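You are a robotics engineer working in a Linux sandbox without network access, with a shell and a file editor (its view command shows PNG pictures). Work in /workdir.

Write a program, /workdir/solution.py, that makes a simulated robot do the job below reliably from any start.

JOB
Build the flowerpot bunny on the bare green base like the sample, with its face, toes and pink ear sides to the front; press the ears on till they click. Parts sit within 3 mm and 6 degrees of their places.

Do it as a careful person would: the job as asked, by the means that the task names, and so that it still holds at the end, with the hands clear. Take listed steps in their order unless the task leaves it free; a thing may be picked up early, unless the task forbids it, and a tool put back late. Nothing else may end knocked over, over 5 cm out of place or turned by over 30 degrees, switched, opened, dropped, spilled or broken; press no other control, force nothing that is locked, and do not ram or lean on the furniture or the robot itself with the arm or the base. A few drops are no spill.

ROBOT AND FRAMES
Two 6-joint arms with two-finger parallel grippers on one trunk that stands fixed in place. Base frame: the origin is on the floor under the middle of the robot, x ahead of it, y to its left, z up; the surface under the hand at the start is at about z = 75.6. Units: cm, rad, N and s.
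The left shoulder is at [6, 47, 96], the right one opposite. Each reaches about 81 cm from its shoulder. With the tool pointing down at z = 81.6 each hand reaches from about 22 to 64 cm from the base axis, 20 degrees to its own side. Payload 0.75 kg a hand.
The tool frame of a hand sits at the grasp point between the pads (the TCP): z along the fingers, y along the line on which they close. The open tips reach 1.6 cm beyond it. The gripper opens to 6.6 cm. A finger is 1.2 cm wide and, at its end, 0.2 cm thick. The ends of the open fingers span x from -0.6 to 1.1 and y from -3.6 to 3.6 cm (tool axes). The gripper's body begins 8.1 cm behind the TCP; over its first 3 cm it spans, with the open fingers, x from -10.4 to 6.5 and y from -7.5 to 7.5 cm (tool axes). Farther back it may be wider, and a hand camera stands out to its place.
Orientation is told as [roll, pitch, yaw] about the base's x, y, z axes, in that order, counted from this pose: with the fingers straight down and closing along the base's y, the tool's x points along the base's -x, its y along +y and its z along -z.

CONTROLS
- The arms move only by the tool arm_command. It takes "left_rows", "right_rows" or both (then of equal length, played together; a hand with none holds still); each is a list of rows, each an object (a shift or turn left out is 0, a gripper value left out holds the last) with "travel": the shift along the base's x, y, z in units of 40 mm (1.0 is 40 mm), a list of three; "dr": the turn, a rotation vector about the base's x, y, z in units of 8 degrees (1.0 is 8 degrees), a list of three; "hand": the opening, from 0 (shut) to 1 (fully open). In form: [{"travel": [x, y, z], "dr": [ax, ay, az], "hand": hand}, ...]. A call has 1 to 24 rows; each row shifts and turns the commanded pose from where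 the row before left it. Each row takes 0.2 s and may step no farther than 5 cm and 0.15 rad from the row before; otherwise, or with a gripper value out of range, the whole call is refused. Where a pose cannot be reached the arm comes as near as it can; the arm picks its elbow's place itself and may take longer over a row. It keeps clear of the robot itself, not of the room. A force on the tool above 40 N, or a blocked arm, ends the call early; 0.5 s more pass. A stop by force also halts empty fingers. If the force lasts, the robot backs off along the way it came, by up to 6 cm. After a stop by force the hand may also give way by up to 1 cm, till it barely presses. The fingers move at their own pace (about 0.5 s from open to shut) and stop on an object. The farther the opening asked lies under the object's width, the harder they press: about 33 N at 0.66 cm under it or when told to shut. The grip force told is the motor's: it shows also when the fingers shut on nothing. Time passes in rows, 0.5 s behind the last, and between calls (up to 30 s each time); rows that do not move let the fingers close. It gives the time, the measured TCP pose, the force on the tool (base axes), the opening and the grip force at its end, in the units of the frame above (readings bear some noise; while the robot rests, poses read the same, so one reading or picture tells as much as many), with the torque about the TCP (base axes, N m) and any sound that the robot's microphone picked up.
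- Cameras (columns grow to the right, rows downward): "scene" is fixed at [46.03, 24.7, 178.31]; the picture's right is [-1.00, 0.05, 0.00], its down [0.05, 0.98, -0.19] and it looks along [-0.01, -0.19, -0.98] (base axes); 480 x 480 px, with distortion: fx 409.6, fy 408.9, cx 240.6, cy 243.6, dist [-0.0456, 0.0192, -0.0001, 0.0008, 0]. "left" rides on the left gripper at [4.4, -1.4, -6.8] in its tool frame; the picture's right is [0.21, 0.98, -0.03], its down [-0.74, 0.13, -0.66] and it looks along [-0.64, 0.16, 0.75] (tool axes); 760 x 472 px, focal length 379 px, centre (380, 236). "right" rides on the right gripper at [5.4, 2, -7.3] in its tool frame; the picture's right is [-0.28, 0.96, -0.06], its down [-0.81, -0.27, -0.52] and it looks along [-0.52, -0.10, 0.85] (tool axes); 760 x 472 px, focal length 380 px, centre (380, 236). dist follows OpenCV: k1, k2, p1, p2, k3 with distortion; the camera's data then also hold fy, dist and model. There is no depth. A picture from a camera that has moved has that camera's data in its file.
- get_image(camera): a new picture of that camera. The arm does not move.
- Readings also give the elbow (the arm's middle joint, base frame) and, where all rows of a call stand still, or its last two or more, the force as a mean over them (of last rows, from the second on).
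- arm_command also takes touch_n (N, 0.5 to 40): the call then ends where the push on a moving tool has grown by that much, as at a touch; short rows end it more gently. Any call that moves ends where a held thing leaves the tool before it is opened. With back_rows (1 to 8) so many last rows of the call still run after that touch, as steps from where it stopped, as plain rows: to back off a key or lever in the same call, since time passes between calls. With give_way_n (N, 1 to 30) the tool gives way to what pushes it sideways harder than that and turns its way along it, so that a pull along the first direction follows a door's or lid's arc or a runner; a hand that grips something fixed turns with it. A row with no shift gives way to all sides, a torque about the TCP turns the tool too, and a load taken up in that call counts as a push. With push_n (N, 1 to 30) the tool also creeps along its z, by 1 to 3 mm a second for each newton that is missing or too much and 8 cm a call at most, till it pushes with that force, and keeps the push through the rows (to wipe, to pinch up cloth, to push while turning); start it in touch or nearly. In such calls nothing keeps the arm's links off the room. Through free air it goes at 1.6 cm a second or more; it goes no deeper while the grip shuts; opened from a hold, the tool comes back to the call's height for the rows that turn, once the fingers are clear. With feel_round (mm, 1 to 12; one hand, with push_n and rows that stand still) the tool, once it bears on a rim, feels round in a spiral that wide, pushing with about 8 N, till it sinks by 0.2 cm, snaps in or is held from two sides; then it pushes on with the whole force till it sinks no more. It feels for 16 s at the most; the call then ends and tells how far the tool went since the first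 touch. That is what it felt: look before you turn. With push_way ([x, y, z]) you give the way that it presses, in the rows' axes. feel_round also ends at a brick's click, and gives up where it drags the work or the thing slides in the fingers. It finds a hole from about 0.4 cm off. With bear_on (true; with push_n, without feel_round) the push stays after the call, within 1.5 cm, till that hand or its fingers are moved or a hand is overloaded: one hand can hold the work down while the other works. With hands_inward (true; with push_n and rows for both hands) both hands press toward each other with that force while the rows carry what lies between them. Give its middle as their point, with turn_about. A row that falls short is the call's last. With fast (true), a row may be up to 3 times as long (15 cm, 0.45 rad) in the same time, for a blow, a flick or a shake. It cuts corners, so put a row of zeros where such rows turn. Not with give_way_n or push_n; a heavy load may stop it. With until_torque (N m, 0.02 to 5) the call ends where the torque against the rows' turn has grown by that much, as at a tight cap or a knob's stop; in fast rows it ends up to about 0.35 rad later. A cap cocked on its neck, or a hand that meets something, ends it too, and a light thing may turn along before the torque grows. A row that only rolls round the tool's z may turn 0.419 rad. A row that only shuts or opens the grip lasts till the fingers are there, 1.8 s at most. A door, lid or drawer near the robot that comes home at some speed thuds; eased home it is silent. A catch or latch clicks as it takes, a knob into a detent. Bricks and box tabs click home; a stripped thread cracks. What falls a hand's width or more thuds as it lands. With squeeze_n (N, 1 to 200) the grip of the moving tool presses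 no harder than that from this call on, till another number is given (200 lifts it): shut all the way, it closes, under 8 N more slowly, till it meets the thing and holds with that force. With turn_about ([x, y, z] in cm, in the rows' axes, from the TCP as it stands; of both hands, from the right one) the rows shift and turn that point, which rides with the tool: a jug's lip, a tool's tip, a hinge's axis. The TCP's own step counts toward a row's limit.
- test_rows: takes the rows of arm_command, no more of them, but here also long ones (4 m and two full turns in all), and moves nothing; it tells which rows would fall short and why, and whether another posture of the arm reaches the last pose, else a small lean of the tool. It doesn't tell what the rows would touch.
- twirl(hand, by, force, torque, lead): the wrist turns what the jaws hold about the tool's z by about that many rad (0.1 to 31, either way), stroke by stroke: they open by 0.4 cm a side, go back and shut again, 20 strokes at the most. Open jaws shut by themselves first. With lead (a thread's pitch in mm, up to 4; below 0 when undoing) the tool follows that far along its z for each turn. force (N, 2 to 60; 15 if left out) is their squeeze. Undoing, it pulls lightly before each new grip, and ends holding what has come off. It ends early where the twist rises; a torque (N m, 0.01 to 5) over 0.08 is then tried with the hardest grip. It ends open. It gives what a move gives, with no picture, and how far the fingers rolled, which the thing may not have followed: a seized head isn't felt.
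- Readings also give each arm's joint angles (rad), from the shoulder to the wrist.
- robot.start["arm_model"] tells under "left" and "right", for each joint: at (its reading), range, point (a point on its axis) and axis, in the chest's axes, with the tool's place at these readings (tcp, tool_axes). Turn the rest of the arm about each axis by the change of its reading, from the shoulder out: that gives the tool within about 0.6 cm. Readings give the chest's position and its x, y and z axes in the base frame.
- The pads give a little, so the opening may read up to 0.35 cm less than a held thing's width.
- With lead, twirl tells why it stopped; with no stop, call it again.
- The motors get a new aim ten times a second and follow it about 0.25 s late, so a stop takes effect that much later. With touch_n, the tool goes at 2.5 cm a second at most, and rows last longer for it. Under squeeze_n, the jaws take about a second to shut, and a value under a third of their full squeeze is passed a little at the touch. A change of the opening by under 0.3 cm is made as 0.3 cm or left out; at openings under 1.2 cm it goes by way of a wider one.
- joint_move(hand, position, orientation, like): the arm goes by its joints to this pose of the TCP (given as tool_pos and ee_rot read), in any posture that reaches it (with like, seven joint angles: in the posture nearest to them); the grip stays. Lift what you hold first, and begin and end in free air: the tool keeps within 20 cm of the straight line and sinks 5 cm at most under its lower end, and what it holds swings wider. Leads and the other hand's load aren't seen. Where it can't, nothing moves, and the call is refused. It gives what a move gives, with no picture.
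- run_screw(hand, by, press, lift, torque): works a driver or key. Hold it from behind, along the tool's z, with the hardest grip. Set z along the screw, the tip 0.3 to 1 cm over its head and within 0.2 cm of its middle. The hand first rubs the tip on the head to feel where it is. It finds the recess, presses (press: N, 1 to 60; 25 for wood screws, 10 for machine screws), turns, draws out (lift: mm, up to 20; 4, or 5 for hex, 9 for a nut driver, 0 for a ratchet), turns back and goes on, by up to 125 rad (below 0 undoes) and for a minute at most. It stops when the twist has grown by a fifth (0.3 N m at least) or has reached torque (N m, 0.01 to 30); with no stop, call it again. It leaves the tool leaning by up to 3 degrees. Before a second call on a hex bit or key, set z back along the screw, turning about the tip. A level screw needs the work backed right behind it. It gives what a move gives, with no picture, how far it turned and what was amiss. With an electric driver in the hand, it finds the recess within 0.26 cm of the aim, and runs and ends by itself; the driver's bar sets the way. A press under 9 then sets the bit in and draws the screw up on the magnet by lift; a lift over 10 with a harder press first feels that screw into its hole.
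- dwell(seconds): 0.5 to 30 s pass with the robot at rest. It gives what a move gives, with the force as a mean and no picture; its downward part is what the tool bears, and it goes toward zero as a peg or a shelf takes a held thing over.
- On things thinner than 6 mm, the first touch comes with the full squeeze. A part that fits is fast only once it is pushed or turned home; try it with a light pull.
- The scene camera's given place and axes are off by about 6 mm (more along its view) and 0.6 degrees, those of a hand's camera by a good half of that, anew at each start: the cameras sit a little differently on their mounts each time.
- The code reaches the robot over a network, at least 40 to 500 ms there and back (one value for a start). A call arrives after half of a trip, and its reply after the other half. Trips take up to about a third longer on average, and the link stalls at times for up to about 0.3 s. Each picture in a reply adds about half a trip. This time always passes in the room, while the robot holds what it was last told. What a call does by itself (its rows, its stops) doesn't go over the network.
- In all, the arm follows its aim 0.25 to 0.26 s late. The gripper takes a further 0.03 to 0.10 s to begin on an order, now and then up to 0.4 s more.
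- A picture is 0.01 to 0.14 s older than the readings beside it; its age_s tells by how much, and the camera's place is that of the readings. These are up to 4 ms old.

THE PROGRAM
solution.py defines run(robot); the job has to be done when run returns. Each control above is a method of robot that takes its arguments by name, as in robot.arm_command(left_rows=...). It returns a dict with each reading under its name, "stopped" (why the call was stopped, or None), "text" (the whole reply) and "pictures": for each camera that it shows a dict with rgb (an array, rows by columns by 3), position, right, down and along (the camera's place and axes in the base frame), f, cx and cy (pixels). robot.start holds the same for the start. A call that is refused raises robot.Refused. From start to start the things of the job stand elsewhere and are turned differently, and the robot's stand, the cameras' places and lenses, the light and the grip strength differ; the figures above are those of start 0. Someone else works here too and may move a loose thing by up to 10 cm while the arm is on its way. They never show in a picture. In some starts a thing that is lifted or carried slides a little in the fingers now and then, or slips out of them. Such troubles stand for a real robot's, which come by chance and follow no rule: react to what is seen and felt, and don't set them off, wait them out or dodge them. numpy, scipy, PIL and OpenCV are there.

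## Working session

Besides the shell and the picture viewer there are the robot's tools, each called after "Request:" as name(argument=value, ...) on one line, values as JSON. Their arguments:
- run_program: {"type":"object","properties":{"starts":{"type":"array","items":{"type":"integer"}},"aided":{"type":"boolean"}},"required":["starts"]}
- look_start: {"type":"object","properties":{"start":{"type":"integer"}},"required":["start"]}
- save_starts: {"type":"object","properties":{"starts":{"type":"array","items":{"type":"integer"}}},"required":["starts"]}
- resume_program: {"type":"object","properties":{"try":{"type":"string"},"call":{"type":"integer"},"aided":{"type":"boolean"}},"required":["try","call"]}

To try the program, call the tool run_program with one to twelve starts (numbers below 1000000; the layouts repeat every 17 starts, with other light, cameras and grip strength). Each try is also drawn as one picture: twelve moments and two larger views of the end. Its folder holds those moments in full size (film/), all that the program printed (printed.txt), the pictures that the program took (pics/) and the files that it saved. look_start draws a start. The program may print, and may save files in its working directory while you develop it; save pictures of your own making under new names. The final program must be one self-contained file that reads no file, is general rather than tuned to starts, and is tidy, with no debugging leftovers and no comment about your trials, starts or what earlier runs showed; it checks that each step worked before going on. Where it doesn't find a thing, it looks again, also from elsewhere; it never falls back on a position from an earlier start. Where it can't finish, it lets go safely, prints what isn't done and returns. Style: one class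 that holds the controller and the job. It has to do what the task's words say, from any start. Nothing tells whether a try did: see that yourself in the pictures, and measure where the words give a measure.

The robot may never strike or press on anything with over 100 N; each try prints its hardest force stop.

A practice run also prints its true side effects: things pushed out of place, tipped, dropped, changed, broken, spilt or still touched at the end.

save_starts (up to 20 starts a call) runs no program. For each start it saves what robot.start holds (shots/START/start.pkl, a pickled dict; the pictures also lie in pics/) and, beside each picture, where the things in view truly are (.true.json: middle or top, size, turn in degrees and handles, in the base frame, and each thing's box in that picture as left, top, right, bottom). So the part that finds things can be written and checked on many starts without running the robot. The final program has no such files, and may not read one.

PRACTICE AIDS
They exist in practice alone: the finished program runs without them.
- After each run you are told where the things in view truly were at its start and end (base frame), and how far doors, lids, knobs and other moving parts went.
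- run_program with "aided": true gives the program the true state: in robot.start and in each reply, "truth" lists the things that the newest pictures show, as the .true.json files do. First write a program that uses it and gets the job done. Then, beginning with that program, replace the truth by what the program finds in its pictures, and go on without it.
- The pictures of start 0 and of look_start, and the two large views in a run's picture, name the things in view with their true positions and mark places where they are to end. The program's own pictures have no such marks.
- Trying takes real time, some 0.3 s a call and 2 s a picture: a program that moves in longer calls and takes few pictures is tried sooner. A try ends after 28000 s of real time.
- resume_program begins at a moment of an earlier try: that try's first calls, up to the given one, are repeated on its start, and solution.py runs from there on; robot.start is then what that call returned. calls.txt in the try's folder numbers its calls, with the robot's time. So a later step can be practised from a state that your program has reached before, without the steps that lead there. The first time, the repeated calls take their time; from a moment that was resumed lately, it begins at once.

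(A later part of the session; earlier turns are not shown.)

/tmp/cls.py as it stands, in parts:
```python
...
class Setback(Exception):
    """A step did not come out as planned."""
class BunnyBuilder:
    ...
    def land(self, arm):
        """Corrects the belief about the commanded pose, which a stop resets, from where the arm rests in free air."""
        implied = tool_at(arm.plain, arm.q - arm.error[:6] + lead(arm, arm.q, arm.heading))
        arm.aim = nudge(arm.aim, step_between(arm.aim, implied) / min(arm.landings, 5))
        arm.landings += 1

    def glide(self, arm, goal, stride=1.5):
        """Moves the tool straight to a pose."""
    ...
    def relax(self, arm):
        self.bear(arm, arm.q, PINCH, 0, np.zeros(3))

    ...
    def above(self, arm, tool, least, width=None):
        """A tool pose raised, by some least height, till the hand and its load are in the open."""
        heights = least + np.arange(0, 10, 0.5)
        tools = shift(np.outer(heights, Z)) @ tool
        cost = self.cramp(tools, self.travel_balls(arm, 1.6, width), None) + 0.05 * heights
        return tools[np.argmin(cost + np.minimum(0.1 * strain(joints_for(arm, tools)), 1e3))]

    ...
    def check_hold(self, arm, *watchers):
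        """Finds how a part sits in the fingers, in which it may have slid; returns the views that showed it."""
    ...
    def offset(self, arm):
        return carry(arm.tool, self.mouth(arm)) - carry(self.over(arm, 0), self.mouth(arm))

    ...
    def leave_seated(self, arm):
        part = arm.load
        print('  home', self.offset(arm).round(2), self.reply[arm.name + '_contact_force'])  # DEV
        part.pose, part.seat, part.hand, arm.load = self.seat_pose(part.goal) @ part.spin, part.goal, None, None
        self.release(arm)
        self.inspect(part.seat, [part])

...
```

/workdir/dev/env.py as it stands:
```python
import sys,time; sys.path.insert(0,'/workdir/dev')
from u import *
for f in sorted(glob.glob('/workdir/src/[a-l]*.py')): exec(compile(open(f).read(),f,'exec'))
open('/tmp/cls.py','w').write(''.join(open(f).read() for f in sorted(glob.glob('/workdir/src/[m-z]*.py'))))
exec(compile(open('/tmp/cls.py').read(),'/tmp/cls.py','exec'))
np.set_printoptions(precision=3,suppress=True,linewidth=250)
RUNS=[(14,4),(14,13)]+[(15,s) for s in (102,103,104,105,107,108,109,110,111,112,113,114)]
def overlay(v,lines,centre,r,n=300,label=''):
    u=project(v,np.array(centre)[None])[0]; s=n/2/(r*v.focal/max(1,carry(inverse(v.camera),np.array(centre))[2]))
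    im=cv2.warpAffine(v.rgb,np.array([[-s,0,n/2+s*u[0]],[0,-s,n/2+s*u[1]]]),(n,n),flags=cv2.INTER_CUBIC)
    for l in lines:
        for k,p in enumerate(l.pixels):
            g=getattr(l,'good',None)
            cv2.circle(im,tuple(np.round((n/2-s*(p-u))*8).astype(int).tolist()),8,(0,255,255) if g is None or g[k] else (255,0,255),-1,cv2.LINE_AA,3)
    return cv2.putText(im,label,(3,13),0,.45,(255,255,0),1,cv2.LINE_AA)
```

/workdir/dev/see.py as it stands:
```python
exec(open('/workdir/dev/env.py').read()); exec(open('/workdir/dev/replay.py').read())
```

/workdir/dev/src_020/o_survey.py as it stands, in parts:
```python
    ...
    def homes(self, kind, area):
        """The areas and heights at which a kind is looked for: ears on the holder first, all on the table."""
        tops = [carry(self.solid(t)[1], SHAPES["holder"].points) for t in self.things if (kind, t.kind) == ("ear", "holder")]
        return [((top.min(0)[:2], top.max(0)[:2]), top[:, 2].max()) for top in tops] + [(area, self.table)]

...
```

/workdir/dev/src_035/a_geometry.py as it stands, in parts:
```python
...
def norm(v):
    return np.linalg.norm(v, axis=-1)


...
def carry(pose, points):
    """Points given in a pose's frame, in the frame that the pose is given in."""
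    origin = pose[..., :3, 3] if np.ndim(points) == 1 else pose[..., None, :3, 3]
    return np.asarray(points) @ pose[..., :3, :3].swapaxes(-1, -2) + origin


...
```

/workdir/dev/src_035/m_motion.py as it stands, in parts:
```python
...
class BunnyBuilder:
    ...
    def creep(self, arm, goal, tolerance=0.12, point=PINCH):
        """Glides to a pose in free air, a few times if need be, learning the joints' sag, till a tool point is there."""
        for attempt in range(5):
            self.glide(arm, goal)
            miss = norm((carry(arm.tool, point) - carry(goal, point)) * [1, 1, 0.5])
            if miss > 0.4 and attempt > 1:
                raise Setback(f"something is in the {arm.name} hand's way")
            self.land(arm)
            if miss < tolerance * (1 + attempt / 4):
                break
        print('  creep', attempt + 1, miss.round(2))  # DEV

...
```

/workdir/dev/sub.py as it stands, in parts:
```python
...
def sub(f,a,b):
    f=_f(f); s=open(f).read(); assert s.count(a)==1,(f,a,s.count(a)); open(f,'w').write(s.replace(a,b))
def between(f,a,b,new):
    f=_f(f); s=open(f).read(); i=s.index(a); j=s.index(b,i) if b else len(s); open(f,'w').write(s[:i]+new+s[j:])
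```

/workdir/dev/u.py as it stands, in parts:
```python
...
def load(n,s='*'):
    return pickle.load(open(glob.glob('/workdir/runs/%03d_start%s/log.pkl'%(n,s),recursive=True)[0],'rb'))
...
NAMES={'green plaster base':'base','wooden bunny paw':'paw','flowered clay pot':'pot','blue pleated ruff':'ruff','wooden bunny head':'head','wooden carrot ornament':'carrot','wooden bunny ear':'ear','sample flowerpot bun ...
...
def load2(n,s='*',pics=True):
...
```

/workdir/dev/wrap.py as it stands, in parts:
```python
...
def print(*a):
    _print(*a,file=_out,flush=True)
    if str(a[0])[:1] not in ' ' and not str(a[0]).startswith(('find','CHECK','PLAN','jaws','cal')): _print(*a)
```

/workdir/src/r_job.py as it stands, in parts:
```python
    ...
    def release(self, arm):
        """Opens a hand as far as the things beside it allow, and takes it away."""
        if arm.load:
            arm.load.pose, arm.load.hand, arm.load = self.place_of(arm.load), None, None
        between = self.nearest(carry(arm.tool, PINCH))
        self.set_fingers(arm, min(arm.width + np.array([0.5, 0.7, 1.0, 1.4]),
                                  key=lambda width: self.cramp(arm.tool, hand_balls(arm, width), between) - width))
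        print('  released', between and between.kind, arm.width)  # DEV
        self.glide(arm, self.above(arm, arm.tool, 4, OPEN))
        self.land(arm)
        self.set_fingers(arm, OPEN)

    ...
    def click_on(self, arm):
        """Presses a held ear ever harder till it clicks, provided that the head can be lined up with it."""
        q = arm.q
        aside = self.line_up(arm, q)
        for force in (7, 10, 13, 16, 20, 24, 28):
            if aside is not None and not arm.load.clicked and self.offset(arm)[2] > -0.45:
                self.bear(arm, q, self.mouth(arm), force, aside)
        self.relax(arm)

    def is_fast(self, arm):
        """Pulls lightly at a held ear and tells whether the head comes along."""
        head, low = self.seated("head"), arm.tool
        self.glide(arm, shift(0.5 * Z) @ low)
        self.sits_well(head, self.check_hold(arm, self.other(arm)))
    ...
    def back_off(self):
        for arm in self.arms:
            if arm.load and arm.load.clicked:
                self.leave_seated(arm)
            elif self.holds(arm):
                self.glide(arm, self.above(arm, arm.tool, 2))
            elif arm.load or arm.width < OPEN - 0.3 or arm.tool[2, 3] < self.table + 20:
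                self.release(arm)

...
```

```bash
cd /workdir && cat dev/trace.py | head -30; cat > /tmp/t.py <<'EOF'
exec(open('dev/env.py').read())
def tr(n,s,a,z,arm,kinds):
    L=load2(n,s,False)
    for i in range(a,z):
        nm,k,r=L[i]
        if nm=='get_image': print(i,[(NAMES[t['name']],t['centre'],t.get('tilt',0),t['foot_top_z']) for t in r.get('truth') or [] if NAMES.get(t['name']) in kinds]); continue
        rows=k.get(arm+'_rows',[]); print(i,len(rows),(4*np.sum([x.get('travel',[0,0,0]) for x in rows],0)).round(2),r[arm+'_tool_pos'],r[arm+'_contact_force'],r[arm+'_grip_width'],r[arm+'_joint angles'],r.get('heard'),[v for k,v in r.items() if 'reach' in k])
tr(35,166,294,307,'right',('ruff','base'))
tr(35,182,302,310,'right',('ear','holder'))
tr(35,185,148,158,'left',('paw','base'))
EOF
python3 /tmp/t.py; cp /tmp/t.py dev/tr.py
```

```text
# python3 dev/trace.py RUN kind START... : true pose of a kind relative to the base, whenever it changes
exec(open('/workdir/dev/env.py').read())
n=int(sys.argv[1]); kind=sys.argv[2]
for s in map(int,sys.argv[3:]):
    L=load2(n,s,False); last=None; print('start',s)
    c0=min(int(f.split('_')[-1][:-4]) for f in glob.glob('/workdir/runs/%03d_start%d/ck_*'%(n,s)))
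    for i,(nm,k,r) in enumerate(L):
        if nm!='get_image': continue
        T=[t for t in r.get('truth') or [] if t['name'] in NAMES]; B=[t for t in T if NAMES[t['name']]=='base']
        if not B: continue
        F=inverse(shift([*B[0]['centre'][:2],B[0]['foot_top_z'][0]])@about(Z,np.radians(B[0]['yaw']))); sc=(B[0]['foot_top_z'][1]-B[0]['foot_top_z'][0])/9.234
        o=[]
        for t in T:
            if NAMES[t['name']]==kind:
                e=min((carry(F,[*t['centre'][:2],t['foot_top_z'][0]])-np.array(at)*sc for kk,at in SEATS if kk==kind),key=norm)
                if norm(e)<1.5: o.append([*e.round(2),t.get('tilt',0),(t['yaw']-B[0]['yaw']+180)%360-180])
        o=np.array(o)
        if len(o) and (last is None or last.shape!=o.shape or (abs(o-last)>[.04,.04,.04,.9,1.5]).any()): print(' ',i+c0,*o.round(2),'base',B[0]['centre'][:2],B[0]['yaw']); last=o
294 [('base', [55.1, 4.8, 81.7], 0, [76.8, 86.6]), ('ruff', [56.1, 5.3, 87.3], 1, [86.8, 87.8])]
295 [('base', [55.1, 4.8, 81.7], 0, [76.8, 86.6]), ('ruff', [56.1, 5.3, 87.3], 1, [86.8, 87.8])]
296 1 [ 0.07  0.03 -0.03] [55.61, 4.91, 89.41] [9.6, 13.0, -2.4] 5.05 [0.883, 0.949, 0.0, 0.841, -0.532, 0.564, 0.81] None []
297 1 [-0.11 -0.14 -2.51] [55.47, 4.71, 88.47] [-7.6, -9.9, 0.4] 5.05 [0.883, 0.956, 0.0, 0.853, -0.529, 0.562, 0.81] None []
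298 1 [-0.16  0.76  3.23] [55.56, 4.84, 89.08] [-0.6, -0.6, -4.4] 5.05 [0.883, 0.951, 0.0, 0.848, -0.531, 0.559, 0.808] None []
299 21 [-0.16 -0.18 -1.7 ] [55.56, 4.78, 88.26] [-1.3, -2.2, -1.4] 5.05 [0.883, 0.958, 0.0, 0.86, -0.55, 0.543, 0.829] None []
300 21 [ 0.43 -0.3  -4.5 ] [56.25, 5.16, 87.96] [-6.1, -7.2, 11.3] 4.93 [0.878, 0.979, 0.0, 0.857, -0.611, 0.483, 0.89] None []
301 2 [0.53 0.47 3.54] [56.4, 5.55, 88.77] [1.0, 2.2, 1.1] 4.91 [0.878, 0.979, 0.0, 0.836, -0.6, 0.483, 0.876] None []
302 2 [0 0 0] [56.4, 5.54, 88.76] [-2.0, -0.1, 0.4] 6.31 [0.878, 0.979, 0.0, 0.838, -0.6, 0.485, 0.874] None []
303 4 [0.19 0.35 6.44] [56.47, 5.59, 92.93] [-0.3, -0.6, -5.1] 6.31 [0.878, 0.937, 0.0, 0.778, -0.51, 0.567, 0.764] None []
304 2 [0 0 0] [56.57, 5.63, 93.28] [7.0, 8.0, -1.5] 6.59 [0.878, 0.935, 0.0, 0.777, -0.52, 0.564, 0.775] None []
305 []
306 []
302 2 [0 0 0] [46.11, -8.18, 88.77] [-8.4, -5.6, 0.1] 1.89 [0.627, 0.77, 0.0, 1.014, 0.422, 1.339, -1.592] None []
303 3 [-0.59  0.08 -2.53] [46.12, -8.34, 86.5] [-1.8, -1.2, 3.0] 1.89 [0.628, 0.799, 0.0, 1.031, 0.408, 1.306, -1.613] None []
304 1 [0.13 0.24 1.74] [45.92, -8.23, 86.71] [10.0, 7.4, -0.7] 1.89 [0.63, 0.794, 0.0, 1.035, 0.415, 1.306, -1.618] None []
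305 [('ear', [42.5, -6.1, 80.9], 0, [78.1, 83.7]), ('ear', [45.8, -8.0, 80.9], 0, [78.1, 83.7]), ('holder', [45.5, -9.5, 77.7], 0, [76.6, 78.8])]
306 4 [-0.14 -0.05 -4.87] [45.91, -8.17, 83.19] [-1.6, -1.2, 2.2] 1.89 [0.63, 0.846, 0.0, 1.059, 0.428, 1.244, -1.67] None []
307 1 [0.33 0.16 0.47] [45.93, -8.15, 83.27] [-6.9, -5.3, 0.1] 1.89 [0.63, 0.85, 0.0, 1.051, 0.428, 1.251, -1.67] None []
308 1 [0.28 0.2  1.75] [46.35, -7.96, 83.92] [9.9, 5.9, -2.0] 1.89 [0.63, 0.845, 0.0, 1.035, 0.422, 1.255, -1.662] None []
309 0 0.0 [46.41, -7.91, 84.04] [10.5, 7.9, -2.5] 1.89 [0.63, 0.843, 0.0, 1.037, 0.422, 1.25, -1.662] None []
148 1 [ 0.    0.06 -0.14] [42.3, 3.12, 81.39] [-6.4, 9.7, 1.0] 2.29 [0.955, 0.908, 0.0, 0.965, -0.229, 1.234, -1.866] None []
149 1 [-0.01 -0.02  0.02] [42.31, 3.12, 81.39] [-6.7, 10.4, 1.2] 2.29 [0.955, 0.908, 0.0, 0.965, -0.229, 1.234, -1.866] None []
150 1 [ 0.21 -0.34  1.82] [42.27, 3.03, 81.54] [3.1, -2.7, -3.1] 2.29 [0.958, 0.904, 0.0, 0.965, -0.237, 1.234, -1.85] None []
151 21 [-0.26  0.19 -1.49] [42.24, 2.98, 80.49] [7.4, -10.8, -3.1] 2.29 [0.958, 0.922, 0.0, 0.969, -0.236, 1.215, -1.854] None []
152 21 [-0.04  0.06 -1.79] [42.32, 2.95, 80.48] [-8.0, 11.8, 4.1] 2.29 [0.958, 0.922, 0.0, 0.969, -0.236, 1.211, -1.848] None []
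153 2 [0.33 0.07 1.13] [42.33, 2.95, 80.47] [2.9, -6.2, 1.9] 2.29 [0.958, 0.922, 0.0, 0.97, -0.237, 1.21, -1.848] None []
154 2 [0 0 0] [42.39, 2.79, 80.72] [3.1, -4.5, 0.6] 2.79 [0.958, 0.916, 0.0, 0.972, -0.236, 1.203, -1.848] None []
155 2 [0 0 0] [42.4, 2.79, 80.71] [3.7, -4.5, 1.0] 2.79 [0.958, 0.916, 0.0, 0.972, -0.236, 1.203, -1.848] None []
156 4 [ 0.49 -0.63  6.47] [42.71, 2.54, 85.56] [2.0, -4.2, -2.4] 2.79 [0.958, 0.855, 0.0, 0.923, -0.234, 1.29, -1.864] None []
157 2 [0 0 0] [42.67, 2.55, 85.61] [-0.6, 0.6, -3.3] 6.59 [0.958, 0.855, 0.0, 0.922, -0.232, 1.293, -1.864] None []
```

```bash
cd /workdir && grep "confirm ruff\|held ruff" runs/035_start166/out.txt | cut -c1-60; for r in 026 027 034 035; do for f in runs/${r}_start*/out.txt; do awk '/^PLAN [0-9]/{k=$3} /^  home/{gsub(/[][]/," "); printf "%s %.2f %.2f\n",k,sqrt($2*$2+$3*$3),$4}' $f; done; done > /tmp/homes.txt; python3 - <<'EOF'
import numpy as np,collections
D=collections.defaultdict(list)
for l in open('/tmp/homes.txt'):
    k,a,b=l.split(); D[k].append((float(a),float(b)))
for k,v in D.items():
    v=np.array(v); print(k,len(v),'xy',np.sort(v[:,0])[-5:],'z',np.sort(v[:,1])[:3],np.sort(v[:,1])[-5:])
EOF
```

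```text
  274 confirm ruff support [0.64] all 0.64 moved [-0.01 -0.0
  278 confirm ruff support [0.58] all 0.58 moved [-0.01 -0.0
  283 held ruff support [0.4] all 0.40 moved [-0.02  0.    0
  288 held ruff support [0.53] all 0.53 moved [ 0.  0. -0.] 
  291 held ruff support [0.5, 0.54] all 0.53 moved [ 0.    0
  295 held ruff support [0.5, 0.59] all 0.54 moved [ 0.   -0
  384 confirm ruff support [0.7] all 0.70 moved [-0.    0.07
  388 confirm ruff support [0.63] all 0.63 moved [-0.01  0.0
  394 held ruff support [0.58] all 0.58 moved [0.04 0.02 0.0
  401 held ruff support [0.58] all 0.58 moved [-0.    0.01  
  404 held ruff support [0.59, 0.61] all 0.61 moved [-0.    
  407 held ruff support [0.58, 0.57] all 0.60 moved [ 0.   -
paw 90 xy [0.26 0.26 0.29 0.3  0.46] z [-0.13 -0.1  -0.09] [0.12 0.12 0.15 0.17 0.19]
carrot 51 xy [0.13 0.13 0.16 0.17 0.3 ] z [-0.06 -0.05 -0.05] [0.26 0.27 0.29 0.31 0.31]
pot 44 xy [0.21 0.21 0.26 0.26 0.31] z [-0.1  -0.04 -0.04] [0.14 0.15 0.17 0.19 0.27]
ruff 45 xy [0.32 0.34 0.35 0.37 1.28] z [-0.24 -0.14 -0.11] [0.03 0.04 0.05 0.14 3.04]
head 43 xy [0.29 0.3  0.35 0.37 0.47] z [-0.24 -0.16 -0.14] [0.07 0.13 0.15 0.38 0.54]
ear 86 xy [0.15 0.15 0.17 0.17 0.19] z [-0.14 -0.09 -0.07] [0.25 0.26 0.29 0.32 0.49]
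```

```bash
cd /workdir && RAW=1 R=3.2 python3 dev/see.py "[(35,166,[274,278,295,384,388,407])]"; grep -l "" /dev/null; for r in 026 027 034 035; do for f in runs/${r}_start*/out.txt; do awk -v f=$f '/^PLAN [0-9]/{k=$3} /^  home/{l=$0; gsub(/[][]/," "); if($4>0.35) {print f,k,l; getline; getline; print; getline; print}}' $f; done; done
```

```text
runs/034_start171/out.txt head   home [0.2  0.04 0.38] [-5.9, 4.6, -1.2]
  450 seated head support [0.72, 0.68] all 0.61 moved [0.14 0.04 0.02] [-0.2  0.1  1.9]
  sits head 0.73 [ 0.    0.05 -0.03 -0.    0.  ] twist 3.1
runs/034_start177/out.txt ear   home [ 0.15 -0.02  0.49] [-8.7, -5.1, -3.0]
  422 seated ear support [0.55, 0.39] all 0.55 moved [-0.05  0.01  0.02] [ 0.2  0.2 -0.2]
  sits ear 0.52 [ 0.03 -0.01 -0.02  0.    0.  ] twist -1.1
runs/035_start166/out.txt ruff   home [0.93 0.88 3.04] [1.0, 2.2, 1.1]
  306 seated ruff support [0.11, 0.0] all 0.41 moved [-0.16  0.04  0.02] [ 0.8 -1.1 -0.7]
  sits ruff 0.11 [-0.17 -0.07  0.02  0.01 -0.02] twist 104.1
runs/035_start184/out.txt head   home [ 0.41 -0.22  0.54] [2.7, -3.1, -1.3]
  238 seated head support [0.72, 0.67] all 0.55 moved [ 0.29  0.12 -0.03] [ -0.5  -0.1 -12.3]
  sits head 0.71 [-0.05 -0.   -0.01 -0.01 -0.  ] twist -11.6
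```

View /workdir/v/a.png

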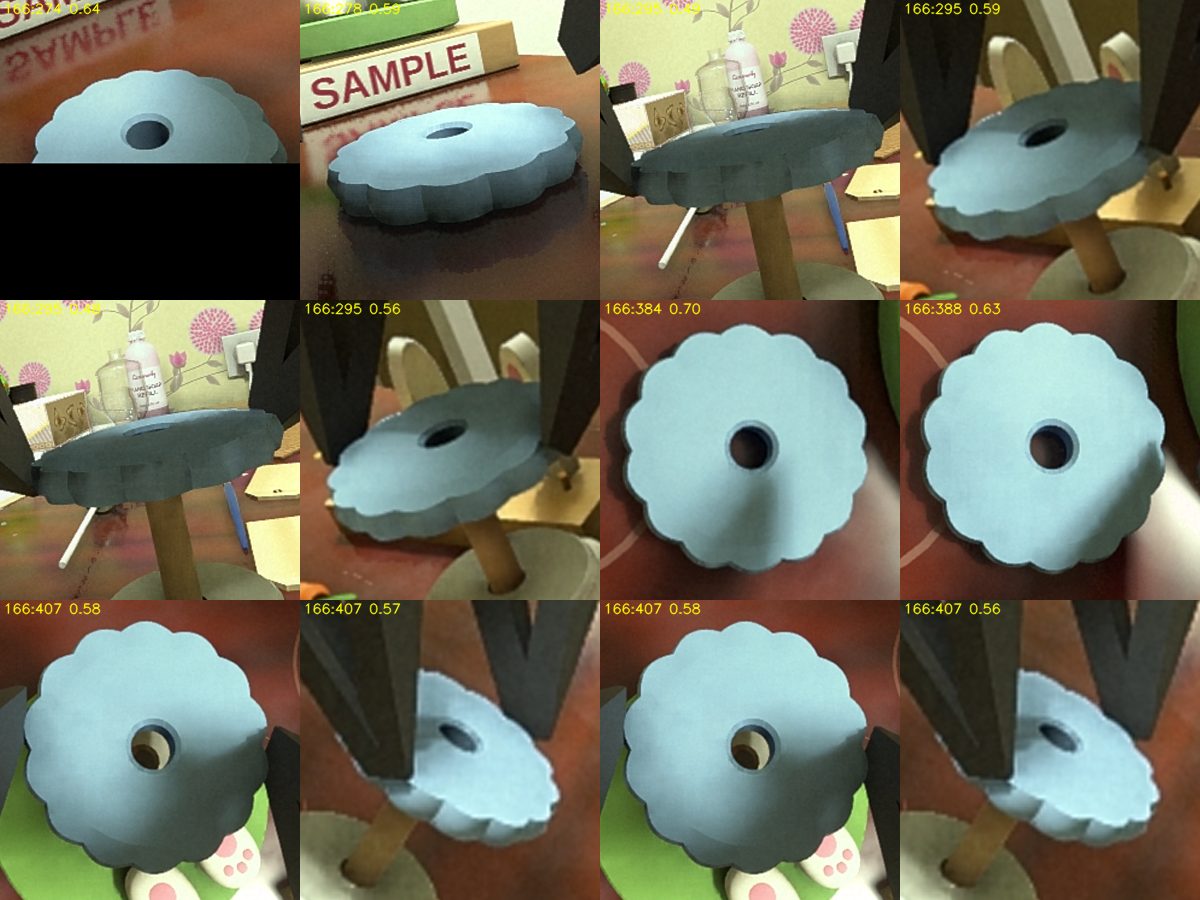

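```bash
cd /workdir && cat > /tmp/e14.py <<'EOF'
exec(open('/workdir/dev/sub.py').read())
sub('r_','''            self.relax(arm)
        self.leave_seated(arm)

    def take_in_seat''','''            self.relax(arm)
        if self.offset(arm)[2] > 0.8:
            raise Setback(f"the {arm.load.kind} sticks on its way down")
        self.leave_seated(arm)

    def take_in_seat''')
sub('r_','''                self.glide(arm, self.above(arm, arm.tool, 2))
''','''                self.glide(arm, self.above(arm, arm.tool, 2))
                self.check_hold(arm)
''')
between('m_','''        for attempt in range(5):
            self.glide(arm, goal)''','''            self.land(arm)
            if miss <''','''        nearest = np.inf
        for attempt in range(5):
            self.glide(arm, goal)
            miss = norm((carry(arm.tool, point) - carry(goal, point)) * [1, 1, 0.5])
            nearest = min(nearest, miss)
            if nearest > 0.4 and attempt > 1 or miss > 0.4 and attempt == 4:
                raise Setback(f"the {arm.name} hand does not get to its place")
''')
EOF
python3 /tmp/e14.py; sed -n 41,200p src/a_geometry.py; cat src/c_calibration.py
```

```text
def about(axis, angle):
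    return turn(np.multiply.outer(angle, axis))


def turn_of(pose):
    return Rotation.from_matrix(pose[..., :3, :3]).as_rotvec()


def yaw_of(pose):
    return np.arctan2(pose[1, 0], pose[0, 0])


def inverse(pose):
    back = shift(0 * pose[..., :3, 3])
    back[..., :3, :3] = pose[..., :3, :3].swapaxes(-1, -2)
    return back @ shift(-pose[..., :3, 3])


def carry(pose, points):
    """Points given in a pose's frame, in the frame that the pose is given in."""
    origin = pose[..., :3, 3] if np.ndim(points) == 1 else pose[..., None, :3, 3]
    return np.asarray(points) @ pose[..., :3, :3].swapaxes(-1, -2) + origin


def nudge(pose, step):
    """The pose shifted by step[:3] and turned about its own origin by step[3:]."""
    step = np.asarray(step, float)
    moved = turn(step[..., 3:]) @ pose
    moved[..., :3, 3] = pose[..., :3, 3] + step[..., :3]
    return moved


def step_between(a, b):
    return np.concatenate([b[..., :3, 3] - a[..., :3, 3], turn_of(b @ inverse(a))], -1)


def frame(axes, origin):
    pose = shift(origin)
    pose[:3, :3] = Rotation.from_matrix(np.transpose(axes)).as_matrix()
    return pose


def grid(*ranges):
    return np.stack(np.meshgrid(*ranges, indexing="ij"), -1).reshape(-1, len(ranges))


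def around(point, reach):
    """The low and the high corner of a square about a point, as seen from above."""
    return point[:2] - reach, point[:2] + reach


def thinned(points):
    return points[::1 + len(points) // 30]


# ---------------------------------------------------------------- the arms

SIDES = {"left": 1, "right": -1}
UPPER_ARM, FOREARM, HAND = np.array([5.955, 0, 30]), 30.0, 19.974
JOINTS = [0, 1, 3, 4, 5, 6]
SHOULDER = np.array([6.0, 47.0, 96.0])
STIFFNESS = np.array([100, 200, 225, 55, 70, 11]) * 100
SAG = np.array([0, 0.421, 0.34, 1.45, 1.22, 0]) * 1e-3
STICTION, LOADED_STICTION = np.array([[4.2, 0, 7.6, 2.1, 1.7, 5.4], [0, 0.26, 0, 0, 0, 0]]) * 1e-3


def links(arm, q):
    """Poses of the elbow and of the tool at the joint angles q."""
    q = np.moveaxis(q, -1, 0)
    elbow = arm.root @ about(Z, -arm.side * q[0]) @ about(Y, q[1]) @ shift(UPPER_ARM) @ about(Y, q[2])
    wrist = elbow @ shift(FOREARM * Z) @ about(Z, -arm.side * q[3]) @ about(Y, q[4]) @ about(Z, -arm.side * q[5])
    return elbow, wrist @ shift(HAND * Z)


def tool_at(arm, q):
    return links(arm, q)[1]


def jacobian(arm, q):
    return step_between(tool_at(arm, q), tool_at(arm, q + 1e-5 * np.eye(6))).T / 1e-5


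def joints_for(arm, tool):
    """Joint angles, elbow up, for a tool pose; out of reach the arm comes out stretched."""
    tool = inverse(arm.root) @ tool
    wrist = carry(tool, -HAND * Z)
    upper, crook = norm(UPPER_ARM), np.arctan2(UPPER_ARM[0], UPPER_ARM[2])
    bend = np.arccos(np.clip((norm(wrist) ** 2 - upper ** 2 - FOREARM ** 2) / (2 * upper * FOREARM), -1, 0.99))
    swing = np.arctan2(wrist[..., 1], wrist[..., 0])
    lean = (np.arctan2(norm(wrist[..., :2]), wrist[..., 2]) - crook
            - np.arctan2(FOREARM * np.sin(bend), upper + FOREARM * np.cos(bend)))
    rest = about(Y, -lean - bend - crook) @ about(Z, -swing) @ tool
    return np.stack([-arm.side * swing, lean, bend + crook, -arm.side * np.arctan2(rest[..., 1, 2], rest[..., 0, 2]),
                     np.arccos(np.clip(rest[..., 2, 2], -1, 1)),
                     -arm.side * np.arctan2(rest[..., 2, 1], -rest[..., 2, 0])], -1)


def joint_steps(arm, start, goal, stride):
    """Even steps through joint space, each moving the tool by a stride at most."""
    tools = tool_at(arm, np.linspace(start, goal, 9))
    steps = 8 * step_between(tools[:-1], tools[1:])
    count = int(max(norm(steps[:, :3]).max() / stride, norm(steps[:, 3:]).max() / 0.14))
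    return np.linspace(start, goal, count + 2)[1:]


def lead(arm, q, heading):
    """How far each joint's command has to run ahead of it, against the arm's weight and the joint's friction."""
    elbow, tool = links(arm, q + 1e-5 * np.eye(7, 6))
    height = 0.35 * elbow[:, 2, 3] + 0.6 * carry(tool, -HAND * Z)[:, 2] + 0.3 * tool[:, 2, 3]
    load = (height[:6] - height[6]) / 1e-5
    return SAG * load + (STICTION + LOADED_STICTION * abs(load)) * heading

# ---------------------------------------------------------------- calibration
# An arm's errors are its joints' offsets, its camera's slip on the bracket and the skew of its root.

ERROR_SPREAD = np.array([0.02] * 3 + [0.07] * 3 + [0.02] * 3 + [0.005] * 3 + [0.1] * 3 + [0.006, 0.006, 1e-4])
ERRORS = len(ERROR_SPREAD)


def camera_pose(picture):
    return frame([picture["right"], picture["down"], picture["along"]], picture["position"])


def camera_at(arm, reading, error):
    """The true camera pose at some joint readings, given the arm's errors."""
    skewed = Record(side=arm.side, root=nudge(arm.plain.root, error[..., 12:]))
    return tool_at(skewed, reading + error[..., :6]) @ nudge(arm.bracket, error[..., 6:12])


def amend(arms, changes):
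    for arm, change in zip(arms, np.split(changes, 2)):
        arm.error = arm.error + change
        arm.root = nudge(arm.plain.root, arm.error[12:])


def project(view, points):
    local = carry(inverse(view.camera), points)
    return view.focal * local[..., :2] / np.maximum(local[..., 2:], 1e-3) + view.centre


def pixel_slopes(view, points):
    """How the pixels of points move as the points move: a 2 x 3 matrix for each."""
    local = carry(inverse(view.camera), points)
    depth = np.maximum(local[:, 2, None, None], 0.5)
    axes = view.camera[:3, :3].T
    return view.focal / depth * (axes[:2] - local[:, :2, None] / depth * axes[2])


def on_level(view, pixels, height):
    """Where the rays through pixels meet a level plane."""
    rays = np.c_[(pixels - view.centre) / view.focal, np.ones(len(pixels))] @ view.camera[:3, :3].T
    return view.camera[:3, 3] + rays * (height - view.camera[2, 3]) / rays[:, 2:]


def table_features(view, height):
    """Pixels and descriptors of features, taken strip by strip from the picture as it would look from above."""
    fine, strip = 14, 30
    size = (70 * fine, strip * fine)
    lens = np.array([[view.focal, 0, view.centre[0]], [0, view.focal, view.centre[1]], [0, 0, 1]])
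    grey = cv2.GaussianBlur(cv2.cvtColor(view.rgb, cv2.COLOR_RGB2GRAY), (0, 0), 0.7)
    usable = cv2.erode(view.free, np.ones((15, 15)), borderValue=0)
    pixels, looks = [np.zeros((0, 2))], [np.zeros((0, 128), np.float32)]
    for left in range(60, -60, -strip):
        warp = lens @ inverse(view.camera)[:3] @ [[1 / fine, 0, 20], [0, -1 / fine, left], [0, 0, height], [0, 0, 1]]
        flat = cv2.warpPerspective(grey, warp, size, flags=cv2.WARP_INVERSE_MAP | cv2.INTER_LINEAR,
                                   borderMode=cv2.BORDER_REPLICATE)
        mask = cv2.warpPerspective(usable, warp, size, flags=cv2.WARP_INVERSE_MAP)
        spots, descriptors = cv2.SIFT_create(1200, contrastThreshold=0.01).detectAndCompute(flat, mask)
        if spots:
            rays = np.array([(*spot.pt, 1) for spot in spots]) @ warp.T
            keep = (rays[:, 2] > 0) & np.array([spot.size < 14 for spot in spots])
            pixels.append(rays[keep, :2] / rays[keep, 2:])
            looks.append(unit(np.sqrt(descriptors[keep])))
    return np.vstack(pixels), np.vstack(looks)


def feature_tracks(views, height):
    """Pixels of the features that three or more views share: views x features x 2, NaN where unseen."""
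    pixels, looks = zip(*[table_features(view, height) for view in views])
    places = [on_level(view, spots, height) for view, spots in zip(views, pixels)]
    first = np.cumsum([0, *map(len, pixels)])
    pairs = []
    for a, b in itertools.combinations([i for i, spots in enumerate(pixels) if len(spots) > 20], 2):
        unlike = 1 - looks[a] @ looks[b].T
        best, (least, second) = unlike.argmin(1), np.partition(unlike, 1)[:, :2].T
        here = np.flatnonzero((least < 0.65 * second) & (norm(places[a] - places[b][best]) < 12))
        here = here[unlike[:, best[here]].argmin(0) == here]
        if len(here) >= 14:
            rays = [(pixels[i][k] - views[i].centre) / views[i].focal for i, k in ((a, here), (b, best[here]))]
            agree = cv2.findEssentialMat(*rays, np.eye(3), cv2.RANSAC, 0.999, 1 / views[a].focal)[1]
            if agree is not None and np.count_nonzero(agree) >= 12:
                pairs += [(first[a] + k, first[b] + best[k]) for k in here[agree.ravel() > 0]]
    graph = sparse.coo_matrix((np.ones(len(pairs)), np.reshape(pairs, (-1, 2)).T), shape=(first[-1],) * 2)
    count, track = connected_components(graph, directed=False)
    tracks = np.full((len(views), count, 2), np.nan)
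    tracks[np.repeat(range(len(views)), np.diff(first)), track] = np.vstack(pixels)
    sightings = np.isfinite(tracks[..., 0]).sum(0)
    return tracks[:, (sightings >= 3) & (sightings > 0.8 * np.bincount(track))]


def calibrate(arms, views, height):
    """Bundle adjustment of both arms' errors.

    Returns the table's height, some points that surely lie on it and a square root of the errors' covariance.
    """
    tracks = feature_tracks(views, height)
    seen = np.isfinite(tracks[..., 0])
    points = np.nanmedian([on_level(view, pixels, height) for view, pixels in zip(views, tracks)], 0)
    spread = np.r_[ERROR_SPREAD, ERROR_SPREAD, np.full(6 * len(views), 5e-4)]
    errors = np.zeros(len(spread))
    for lap in range(24):
        misses, by_point, by_camera = [], [], []
        by_error = np.zeros((len(views), 6, len(errors)))
        for i, view in enumerate(views):
            mine = np.eye(ERRORS, len(errors), ERRORS * (view.arm is arms[1]))
            mine[:6] += np.eye(6, len(errors), 2 * ERRORS + 6 * i)
            view.camera = camera_at(view.arm, view.reading, view.arm.error + mine @ errors)
            varied = camera_at(view.arm, view.reading, view.arm.error + mine @ errors + 1e-5 * np.eye(ERRORS))
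            by_error[i] = step_between(view.camera, varied).T / 1e-5 @ mine
            slopes = pixel_slopes(view, points)
            misses.append(np.nan_to_num(tracks[i] - project(view, points)))
            by_point.append(slopes)
            by_camera.append(np.dstack([-slopes, np.cross(slopes, (points - view.camera[:3, 3])[:, None])]))
        trust = seen / np.hypot(1, norm(misses) / max(0.5, 30 * 0.7 ** lap))
        weight = trust[..., None, None] / 0.3
        misses, by_point, by_camera = weight * np.expand_dims(misses, 3), weight * by_point, weight * by_camera
        level = 1.0 if lap < 4 else 0.0
        give = np.linalg.inv((by_point.swapaxes(2, 3) @ by_point).sum(0) + np.diag([0.01, 0.01, 0.01 + level]))
        pull = (by_point.swapaxes(2, 3) @ misses).sum(0) + level * ((height - points) * Z)[..., None]
        coupling = np.dstack(by_point.swapaxes(2, 3) @ by_camera) @ np.vstack(by_error)
        stiffness = (by_error.swapaxes(1, 2) @ (by_camera.swapaxes(2, 3) @ by_camera).sum(1) @ by_error).sum(0)
        stiffness += np.diag(spread ** -2) - np.vstack(coupling).T @ np.vstack(give @ coupling)
        force = (by_error.swapaxes(1, 2) @ (by_camera.swapaxes(2, 3) @ misses).sum(1)).sum(0)
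        force -= (errors / spread ** 2)[:, None] + np.vstack(coupling).T @ np.vstack(give @ pull)
        change = np.linalg.solve(stiffness, force)
        errors += change[:, 0]
        points += np.clip(give @ (pull - coupling @ change), -10, 10)[..., 0]
    amend(arms, errors[:2 * ERRORS])
    points = points[((trust > 0.7).sum(0) >= 3) & (abs(points[:, 2] - height) < 3)]
    company = abs(points[:, 2:] - points[:, 2]) < 0.15
    if company.sum(1).max(initial=0) < 20:
        raise Setback("the pictures of the table do not match up")
    top = points[company[company.sum(1).argmax()]]
    print('cal', tracks.shape[1], errors[12:18].round(3), errors[30:36].round(3), errors[36:].std().round(5))  # DEV
    return (top[:, 2].mean(), np.delete(top[:, :2], ConvexHull(top[:, :2]).vertices, 0),
            np.linalg.cholesky(np.linalg.inv(stiffness)[:2 * ERRORS, :2 * ERRORS]))
```

```bash
cd /workdir && sed -n 1,162p src/e_vision.py; sed -n 196,240p src/e_vision.py; cat runs/03[45]_start*/out.txt | grep "^  creep" | awk '{c[$2]++} END{for(k in c) print k,c[k]}' | sort
```

```text
def tint(rgb):
    """A colour as redness, yellowness and a weak term for its lightness."""
    red, green, blue = np.moveaxis(np.asarray(rgb, np.float32), -1, 0)
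    top = np.maximum(np.maximum(red, green), blue) + 40
    return np.stack([(red - green) / top, ((red + green) / 2 - blue) / top, 0.22 * np.log(top / 255)], -1)


def looks_of(colours):
    """The tints of paints in plain light, in glare and in shade."""
    colours = np.array(colours)
    return tint(np.stack([colours, np.minimum(1.4 * colours + 40, 255), colours * [0.6, 0.55, 0.45]], -2))


def unlikeness(tints, looks):
    return np.min([norm(tints - looks[..., k, :]) + odd for k, odd in enumerate((0, 0.05, 0.1))], 0)


def white_balance(views):
    """Gains that make a camera's bright, pale pixels grey."""
    colours = np.vstack([view.rgb[::4, ::4].reshape(-1, 3) for view in views] + [(200, 200, 200)]).astype(np.float32)
    pale = colours[(colours.max(1) < 245) & (colours.min(1) > np.maximum(150, 0.7 * colours.max(1)))]
    return np.median(pale.mean(1, keepdims=True) / pale, 0)


def shape_of(pieces):
    """The edges of convex pieces with the faces beside them, and the planes that bound each piece."""
    edges, hulls, first = [], [], 0
    for index, (_, points) in enumerate(pieces):
        hull = ConvexHull(points)
        face, corner = np.nonzero(hull.neighbors > np.arange(len(hull.neighbors))[:, None])
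        normals = hull.equations[np.c_[face, hull.neighbors[face, corner]], :3]
        ends = hull.simplices[face[:, None], (corner[:, None] + [1, 2]) % 3] + first
        bend = (normals[:, 0] * normals[:, 1]).sum(1)
        sharp = (bend < 0.8) & (hull.volume > 4)
        edges.append([a[bend < 0.99999] for a in (ends, normals, sharp, np.full(len(face), index))])
        planes = hull.equations[np.unique(np.round(hull.equations[:, :3] * 5), axis=0, return_index=True)[1]]
        hulls.append(Record(planes=planes, points=points))
        first += len(points)
    ends, normals, sharp, piece = map(np.concatenate, zip(*edges))
    return Record(points=np.vstack([points for _, points in pieces]), ends=ends, normals=normals, sharp=sharp,
                  piece=piece, hulls=hulls, looks=looks_of([colour for colour, _ in pieces]),
                  firm=np.array([colour != FOLIAGE for colour, _ in pieces]),
                  middles=np.array([points.mean(0) for _, points in pieces]),
                  radii=np.array([norm(points - points.mean(0)).max() for _, points in pieces]))


SHAPES = {kind: shape_of(pieces) for kind, pieces in PIECES.items()}
SHAPES["ruff"].points[:168, :2] *= np.tile([1, 0.994, 0.974, 0.94, 0.974, 0.994], 28)[:, None]  # its scallops
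JAWS = [shape_of([(DARK, points * [1, side, 1]) for points in (FINGER, grid([-3.3, 2.5], [0.8, 3], [-7, -4.8]))])
        for side in (1, -1)]
PALM = shape_of([(DARK, grid([-3.3, 2.6], [-7.5, 7.5], [-10, -6.5])), (DARK, grid([-3.5, 2], [-3, 3], [-23, -10])),
                 (DARK, grid([-11.7, -3.5], [-2.3, 2.3], [-13.5, -9.2]))])
SLEEVE = shape_of([(DARK, grid([-3, 3], [-3, 3], [-3, FOREARM]))])


# ---------------------------------------------------------------- fitting shapes to pictures

def arm_blockers(arm, q, width):
    """What of an arm can stand in a camera's way, as (shape, pose, margin)."""
    elbow, tool = links(arm, q)
    jaws = [(jaw, tool @ shift(side * width / 2 * Y), 0.12) for jaw, side in zip(JAWS, (1, -1))]
    return jaws + [(PALM, tool, 0.0), (SLEEVE, elbow, 0.0)]


def free_pixels(view):
    free = np.ones(view.rgb.shape[:2], np.uint8)
    for shape, pose, _ in view.blockers:
        for hull in shape.hulls:
            points = carry(pose, hull.points)
            points = points[carry(inverse(view.camera), points)[:, 2] > 0.5]
            if len(points) > 2:
                cv2.fillConvexPoly(free, cv2.convexHull(project(view, points).astype(np.int32)), 0)
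    return cv2.erode(free, np.ones((9, 9)))


def hidden(eye, points, blockers, owners=None):
    """Which points the blockers hide from the eye; owners names the first blocker's piece that each lies on."""
    lost = np.zeros(len(points), bool)
    for rank, (shape, pose, margin) in enumerate(blockers):
        back = np.linalg.inv(pose)
        start, stops = carry(back, eye), carry(back, points)
        towards = shape.middles - start
        grazed = norm(towards) ** 2 - (unit(stops - start) @ towards.T) ** 2 < (shape.radii + margin) ** 2
        if rank == 0 and owners is not None:
            grazed[range(len(points)), owners] = False
        for index in np.flatnonzero(grazed.any(0)):
            near, planes = grazed[:, index] & ~lost, shape.hulls[index].planes
            slope = (stops[near] - start) @ planes[:, :3].T + 1e-12
            crossing = (margin - planes[:, :3] @ start - planes[:, 3]) / slope
            lost[near] = np.where(slope < 0, crossing, 0).max(1) < np.where(slope > 0, crossing, 1).min(1)
    return lost


def outline(view, shape, pose, blockers, spacing=3.0):
    """Visible points on a shape's edges, with their pixels and the outward direction in the picture."""
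    eye = view.camera[:3, 3]
    sight = carry(np.linalg.inv(pose), eye) - shape.points[shape.ends[:, 0]]
    facing = np.einsum("efk,ek->ef", shape.normals, sight) > 0
    rim = facing[:, 0] != facing[:, 1]
    edge = np.flatnonzero(rim | (facing[:, 0] & shape.sharp))
    corners = carry(pose, shape.points)[shape.ends[edge]]
    along = project(view, corners[:, 1]) - project(view, corners[:, 0])
    reach = np.r_[0, np.cumsum(np.minimum(norm(along), 600))]
    which, part = np.divmod(np.interp(np.arange(0.5, reach[-1], spacing), reach, range(len(reach))), 1)
    which = which.astype(int)
    points = corners[which, 0] + part[:, None] * (corners[which, 1] - corners[which, 0])
    pixels = project(view, points)
    keep = (abs(pixels - view.centre) < view.centre - 4).all(1) & ((points - eye) @ view.camera[:3, 2] > 1)
    keep[keep] = ~hidden(eye, points[keep], [(shape, pose, -0.03), *blockers], shape.piece[edge[which[keep]]])
    edge, points, across = edge[which[keep]], points[keep], unit(along[which[keep], ::-1] * [1, -1])
    slope = np.einsum("ni,nik->nk", across, pixel_slopes(view, points))
    middles = carry(pose, shape.middles)[shape.piece[edge]]
    outward = np.sign(((points - middles) * slope).sum(1))[:, None]
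    return Record(points=points, pixels=pixels[keep], across=across * outward, slope=slope * outward,
                  edge=edge, part=part[keep],  # DEV
                  rim=rim[edge], piece=shape.piece[edge], looks=shape.looks[shape.piece[edge]])


def edges_near(view, line, reach):
    """The likeliest edges across each outline point: their distances in pixels, their worth and their polarity."""
    steps = np.arange(-reach - 4, reach + 4.1, 0.5)
    spots = (line.pixels[:, None] + steps[:, None] * line.across[:, None]).astype(np.float32)
    aside = (1.2 * line.across[:, None, ::-1] * [1, -1]).astype(np.float32)
    strips = [cv2.remap(view.rgb, spots + k * aside, None, cv2.INTER_LINEAR, borderMode=cv2.BORDER_REPLICATE)
              * view.arm.balance for k in (-1, 0, 1)]
    colours = sum(strips) / 3
    jump = norm(ndimage.gaussian_filter1d(colours, 1.3, axis=1, order=1)) * 2
    drift = norm(ndimage.gaussian_filter1d(strips[2] - strips[0], 1.3, axis=1)) / 2.4
    tints = tint(colours)
    unlike = unlikeness(tints, line.looks[:, None])
    inner, outer = unlike[:, :-8], unlike[:, 8:]
    before, peak, after = jump[:, 3:-5], jump[:, 4:-4], jump[:, 5:-3]
    faint = 1.5 + 0.025 * colours[:, 4:-4].max(2)
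    worth = ((peak > before) & (peak >= after)) * peak ** 2 / (peak ** 2 + faint ** 2 + 4 * drift[:, 4:-4] ** 2)
    worth *= np.where(line.rim[:, None], np.exp(-2 * inner ** 2) * (0.55 + 0.45 * np.tanh((outer - inner) / 0.1)),
                      0.5 * np.exp(-8 * np.maximum(inner, outer) ** 2))
    offset = steps[4:-4] + 0.25 * (after - before) / np.maximum(2 * peak - before - after, 1e-3)
    polarity = np.tanh((tints[:, :-8, 2] - tints[:, 8:, 2]) / 0.2)
    best = np.argsort(-worth, 1)[:, :2 + int(reach) // 5]
    return [np.take_along_axis(a, best, 1) for a in (np.clip(offset, -99, 99), worth, polarity)]


def settle(design, offsets, worth, prior, steps, widths):
    """Moves trial steps onto the edges by soft assignment; returns the best step and each edge's share in it."""
    for width in widths:
        width = np.reshape(width, (-1, 1, 1))
        match = worth * np.exp(-0.5 * ((offsets - (steps @ design.T)[..., None]) / width) ** 2)
        share = match / (match.sum(2, keepdims=True) + 0.15) / np.maximum(width, 1) ** 2
        stiffness = (design.T * share.sum(2)[:, None]) @ design + np.eye(len(prior))
        steps = np.linalg.solve(stiffness, ((share * offsets).sum(2) @ design - prior)[..., None])[..., 0]
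    best = np.argmax(np.log(match.sum(2) + 0.15).sum(1) - 2 * ((steps + prior) ** 2).sum(1))
    return steps[best], match[best]


def leeway(pose, pivot, spreads):
    """Steps in a thing's own axes for shifts along and turns about the axes of a pivot pose."""
    local = inverse(pose) @ pivot
    axes = local[:3, :3]
    return np.block([[axes, np.cross(local[:3, 3], axes.T).T], [0 * axes, axes]]) * spreads


            jump = x * x * xx + 2 * x * y * xy + y * y * yy
            inner, outer = [np.roll(unlike, (round(k * y), round(k * x)), (0, 1)) for k in (1.6, -1.6)]
            worth = jump / (faint + 4 * (xx + yy) - 3 * jump) * np.exp(-2 * inner ** 2)
            layers.append(worth * (0.55 + 0.45 * np.tanh((outer - inner) / 0.1)))
        view.rims[paint] = (255 * np.where(view.free[::2, ::2], layers, 0.15)).astype(np.uint8)
    return view.rims[paint]


def rim_match(view, shape, pose, offsets):
    """How well a shape's outline lies on edges of its paint, for each of many shifts of the pose."""
    spacing = view.focal * shape.radii.max() / norm(pose[:3, 3] - view.camera[:3, 3]) / 5
    line = outline(view, shape, pose, [], spacing)
    unlike = norm(line.looks[:, :1] - PALETTE[:, 0])
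    paints = np.where(line.rim & (unlike.min(1) < 0.04), unlike.argmin(1), -1)
    lens = np.array([[view.focal, 0, view.centre[0] + 1], [0, view.focal, view.centre[1] + 1], [0, 0, 2]])
    lens = lens @ view.camera[:3, :3].T
    total = np.full(len(offsets), 0.15 * 4)
    for paint in set(paints) - {-1}:
        layers, mine = rim_map(view, paint), paints == paint
        rays = np.float32(lens @ (line.points[mine] - view.camera[:3, 3]).T)[..., None] + np.float32(lens @ offsets.T)[:, None]
        column, row = (rays[:2] / np.maximum(rays[2], 1)).astype(np.int32)
        ways = (line.across[mine] @ COMPASS.T).argmax(1)[:, None]
        total += layers.take(np.ravel_multi_index((ways, row, column), layers.shape, "clip")).sum(0) / 255
    return total / (np.count_nonzero(paints >= 0) + 4)


def depth_outside(shape, points):
    return np.min([(points @ hull.planes[:, :3].T + hull.planes[:, 3]).max(-1) for hull in shape.hulls], 0)


def resting(kind, rest, scale):
    """The pose of a thing that lies over the origin, on the plane z = 0."""
    points = carry(turn(rest), SHAPES[kind].points * scale)
    return shift(-np.r_[(points.min(0) + points.max(0))[:2] / 2, points[:, 2].min()]) @ turn(rest)
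1 825
2 236
3 98
4 34
5 13
```

```bash
cd /workdir && for f in runs/02[5678]_start*/out.txt runs/03[45]_start*/out.txt; do awk '/confirm|sight/{w=$2; k=$3} /^  front/{print k,w,$2,$3}' $f; done > /tmp/fr.txt; python3 - <<'EOF'
import numpy as np,collections
D=collections.defaultdict(list)
for l in open('/tmp/fr.txt'):
    k,w,a,b=l.split(); D[k,w].append(float(a)-float(b))
for k,v in sorted(D.items()):
    v=np.array(v)
    if abs(v).max()>0: print(k,len(v),np.sort(v)[:8].round(1),'share>1: %.2f'%(v>1).mean())
EOF
cat runs/02[678]_start*/out.txt runs/03[45]_start*/out.txt | grep "sits paw\|sits ear" | awk '{t=$NF; if(t<0)t=-t; if(t>4.5) print $2,$NF}' | sort | uniq -c | sort -k2,2 -k3,3n | tr '\n' ';'
```

```text
('ear', 'confirm') 332 [0. 0. 0. 0. 0. 0. 0. 0.] share>1: 0.02
('ear', 'sight') 108 [0.  0.  0.1 0.9 0.9 0.9 1.  1. ] share>1: 0.03
('head', 'confirm') 179 [-0.5  0.   0.   0.   0.   0.   0.   0. ] share>1: 0.28
('head', 'sight') 55 [0. 0. 0. 0. 0. 0. 0. 0.] share>1: 0.65
('paw', 'confirm') 388 [-4.  -2.9 -1.6 -1.5 -1.3 -0.8 -0.6 -0.5] share>1: 0.90
('paw', 'sight') 130 [1.1 1.6 1.7 1.7 1.8 1.8 2.  2. ] share>1: 1.00
      1 ear -7.7;      1 ear -5.7;      1 ear 4.6;      1 ear 5.1;      1 ear 9.1;      1 ear 10.4;      1 ear 11.0;
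```

```bash
cd /workdir && for f in runs/02[5678]_start*/out.txt runs/03[45]_start*/out.txt; do awk -v f=$f '/confirm|sight/{w=$0; k=$3} /^  front/{if(k=="paw" && $2-$3<-1) print f,w,$2,$3}' $f; done | cut -c1-170
```

```text
runs/027_start148/out.txt   152 confirm paw support [0.58] all 0.58 moved [ 0.   -0.02 -0.02] [-0.3 -0.1 -0.6] -2.0 -0.5
runs/027_start152/out.txt   73 confirm paw support [0.67] all 0.67 moved [ 0.01 -0.04  0.05] [-0.3 -0.4 -0.8] -2.0 0.9
runs/028_start165/out.txt   142 confirm paw support [0.57] all 0.57 moved [-0.01 -0.   -0.01] [ 0.1 -0.1  0. ] -0.3 1.0
runs/034_start169/out.txt   72 confirm paw support [0.61] all 0.61 moved [-0.02 -0.03  0.04] [-0.2  0.  -0.5] -2.0 -0.4
runs/034_start169/out.txt   111 confirm paw support [0.58] all 0.58 moved [ 0.   -0.01 -0.01] [-0.1  0.1 -0.5] -2.0 2.0
```

```bash
cd /workdir && RAW=1 R=2.2 N=240 C=5 python3 dev/see.py "[(27,148,[152]),(27,152,[73]),(28,165,[142]),(34,169,[72,111])]"
```

```text
(no output)
```

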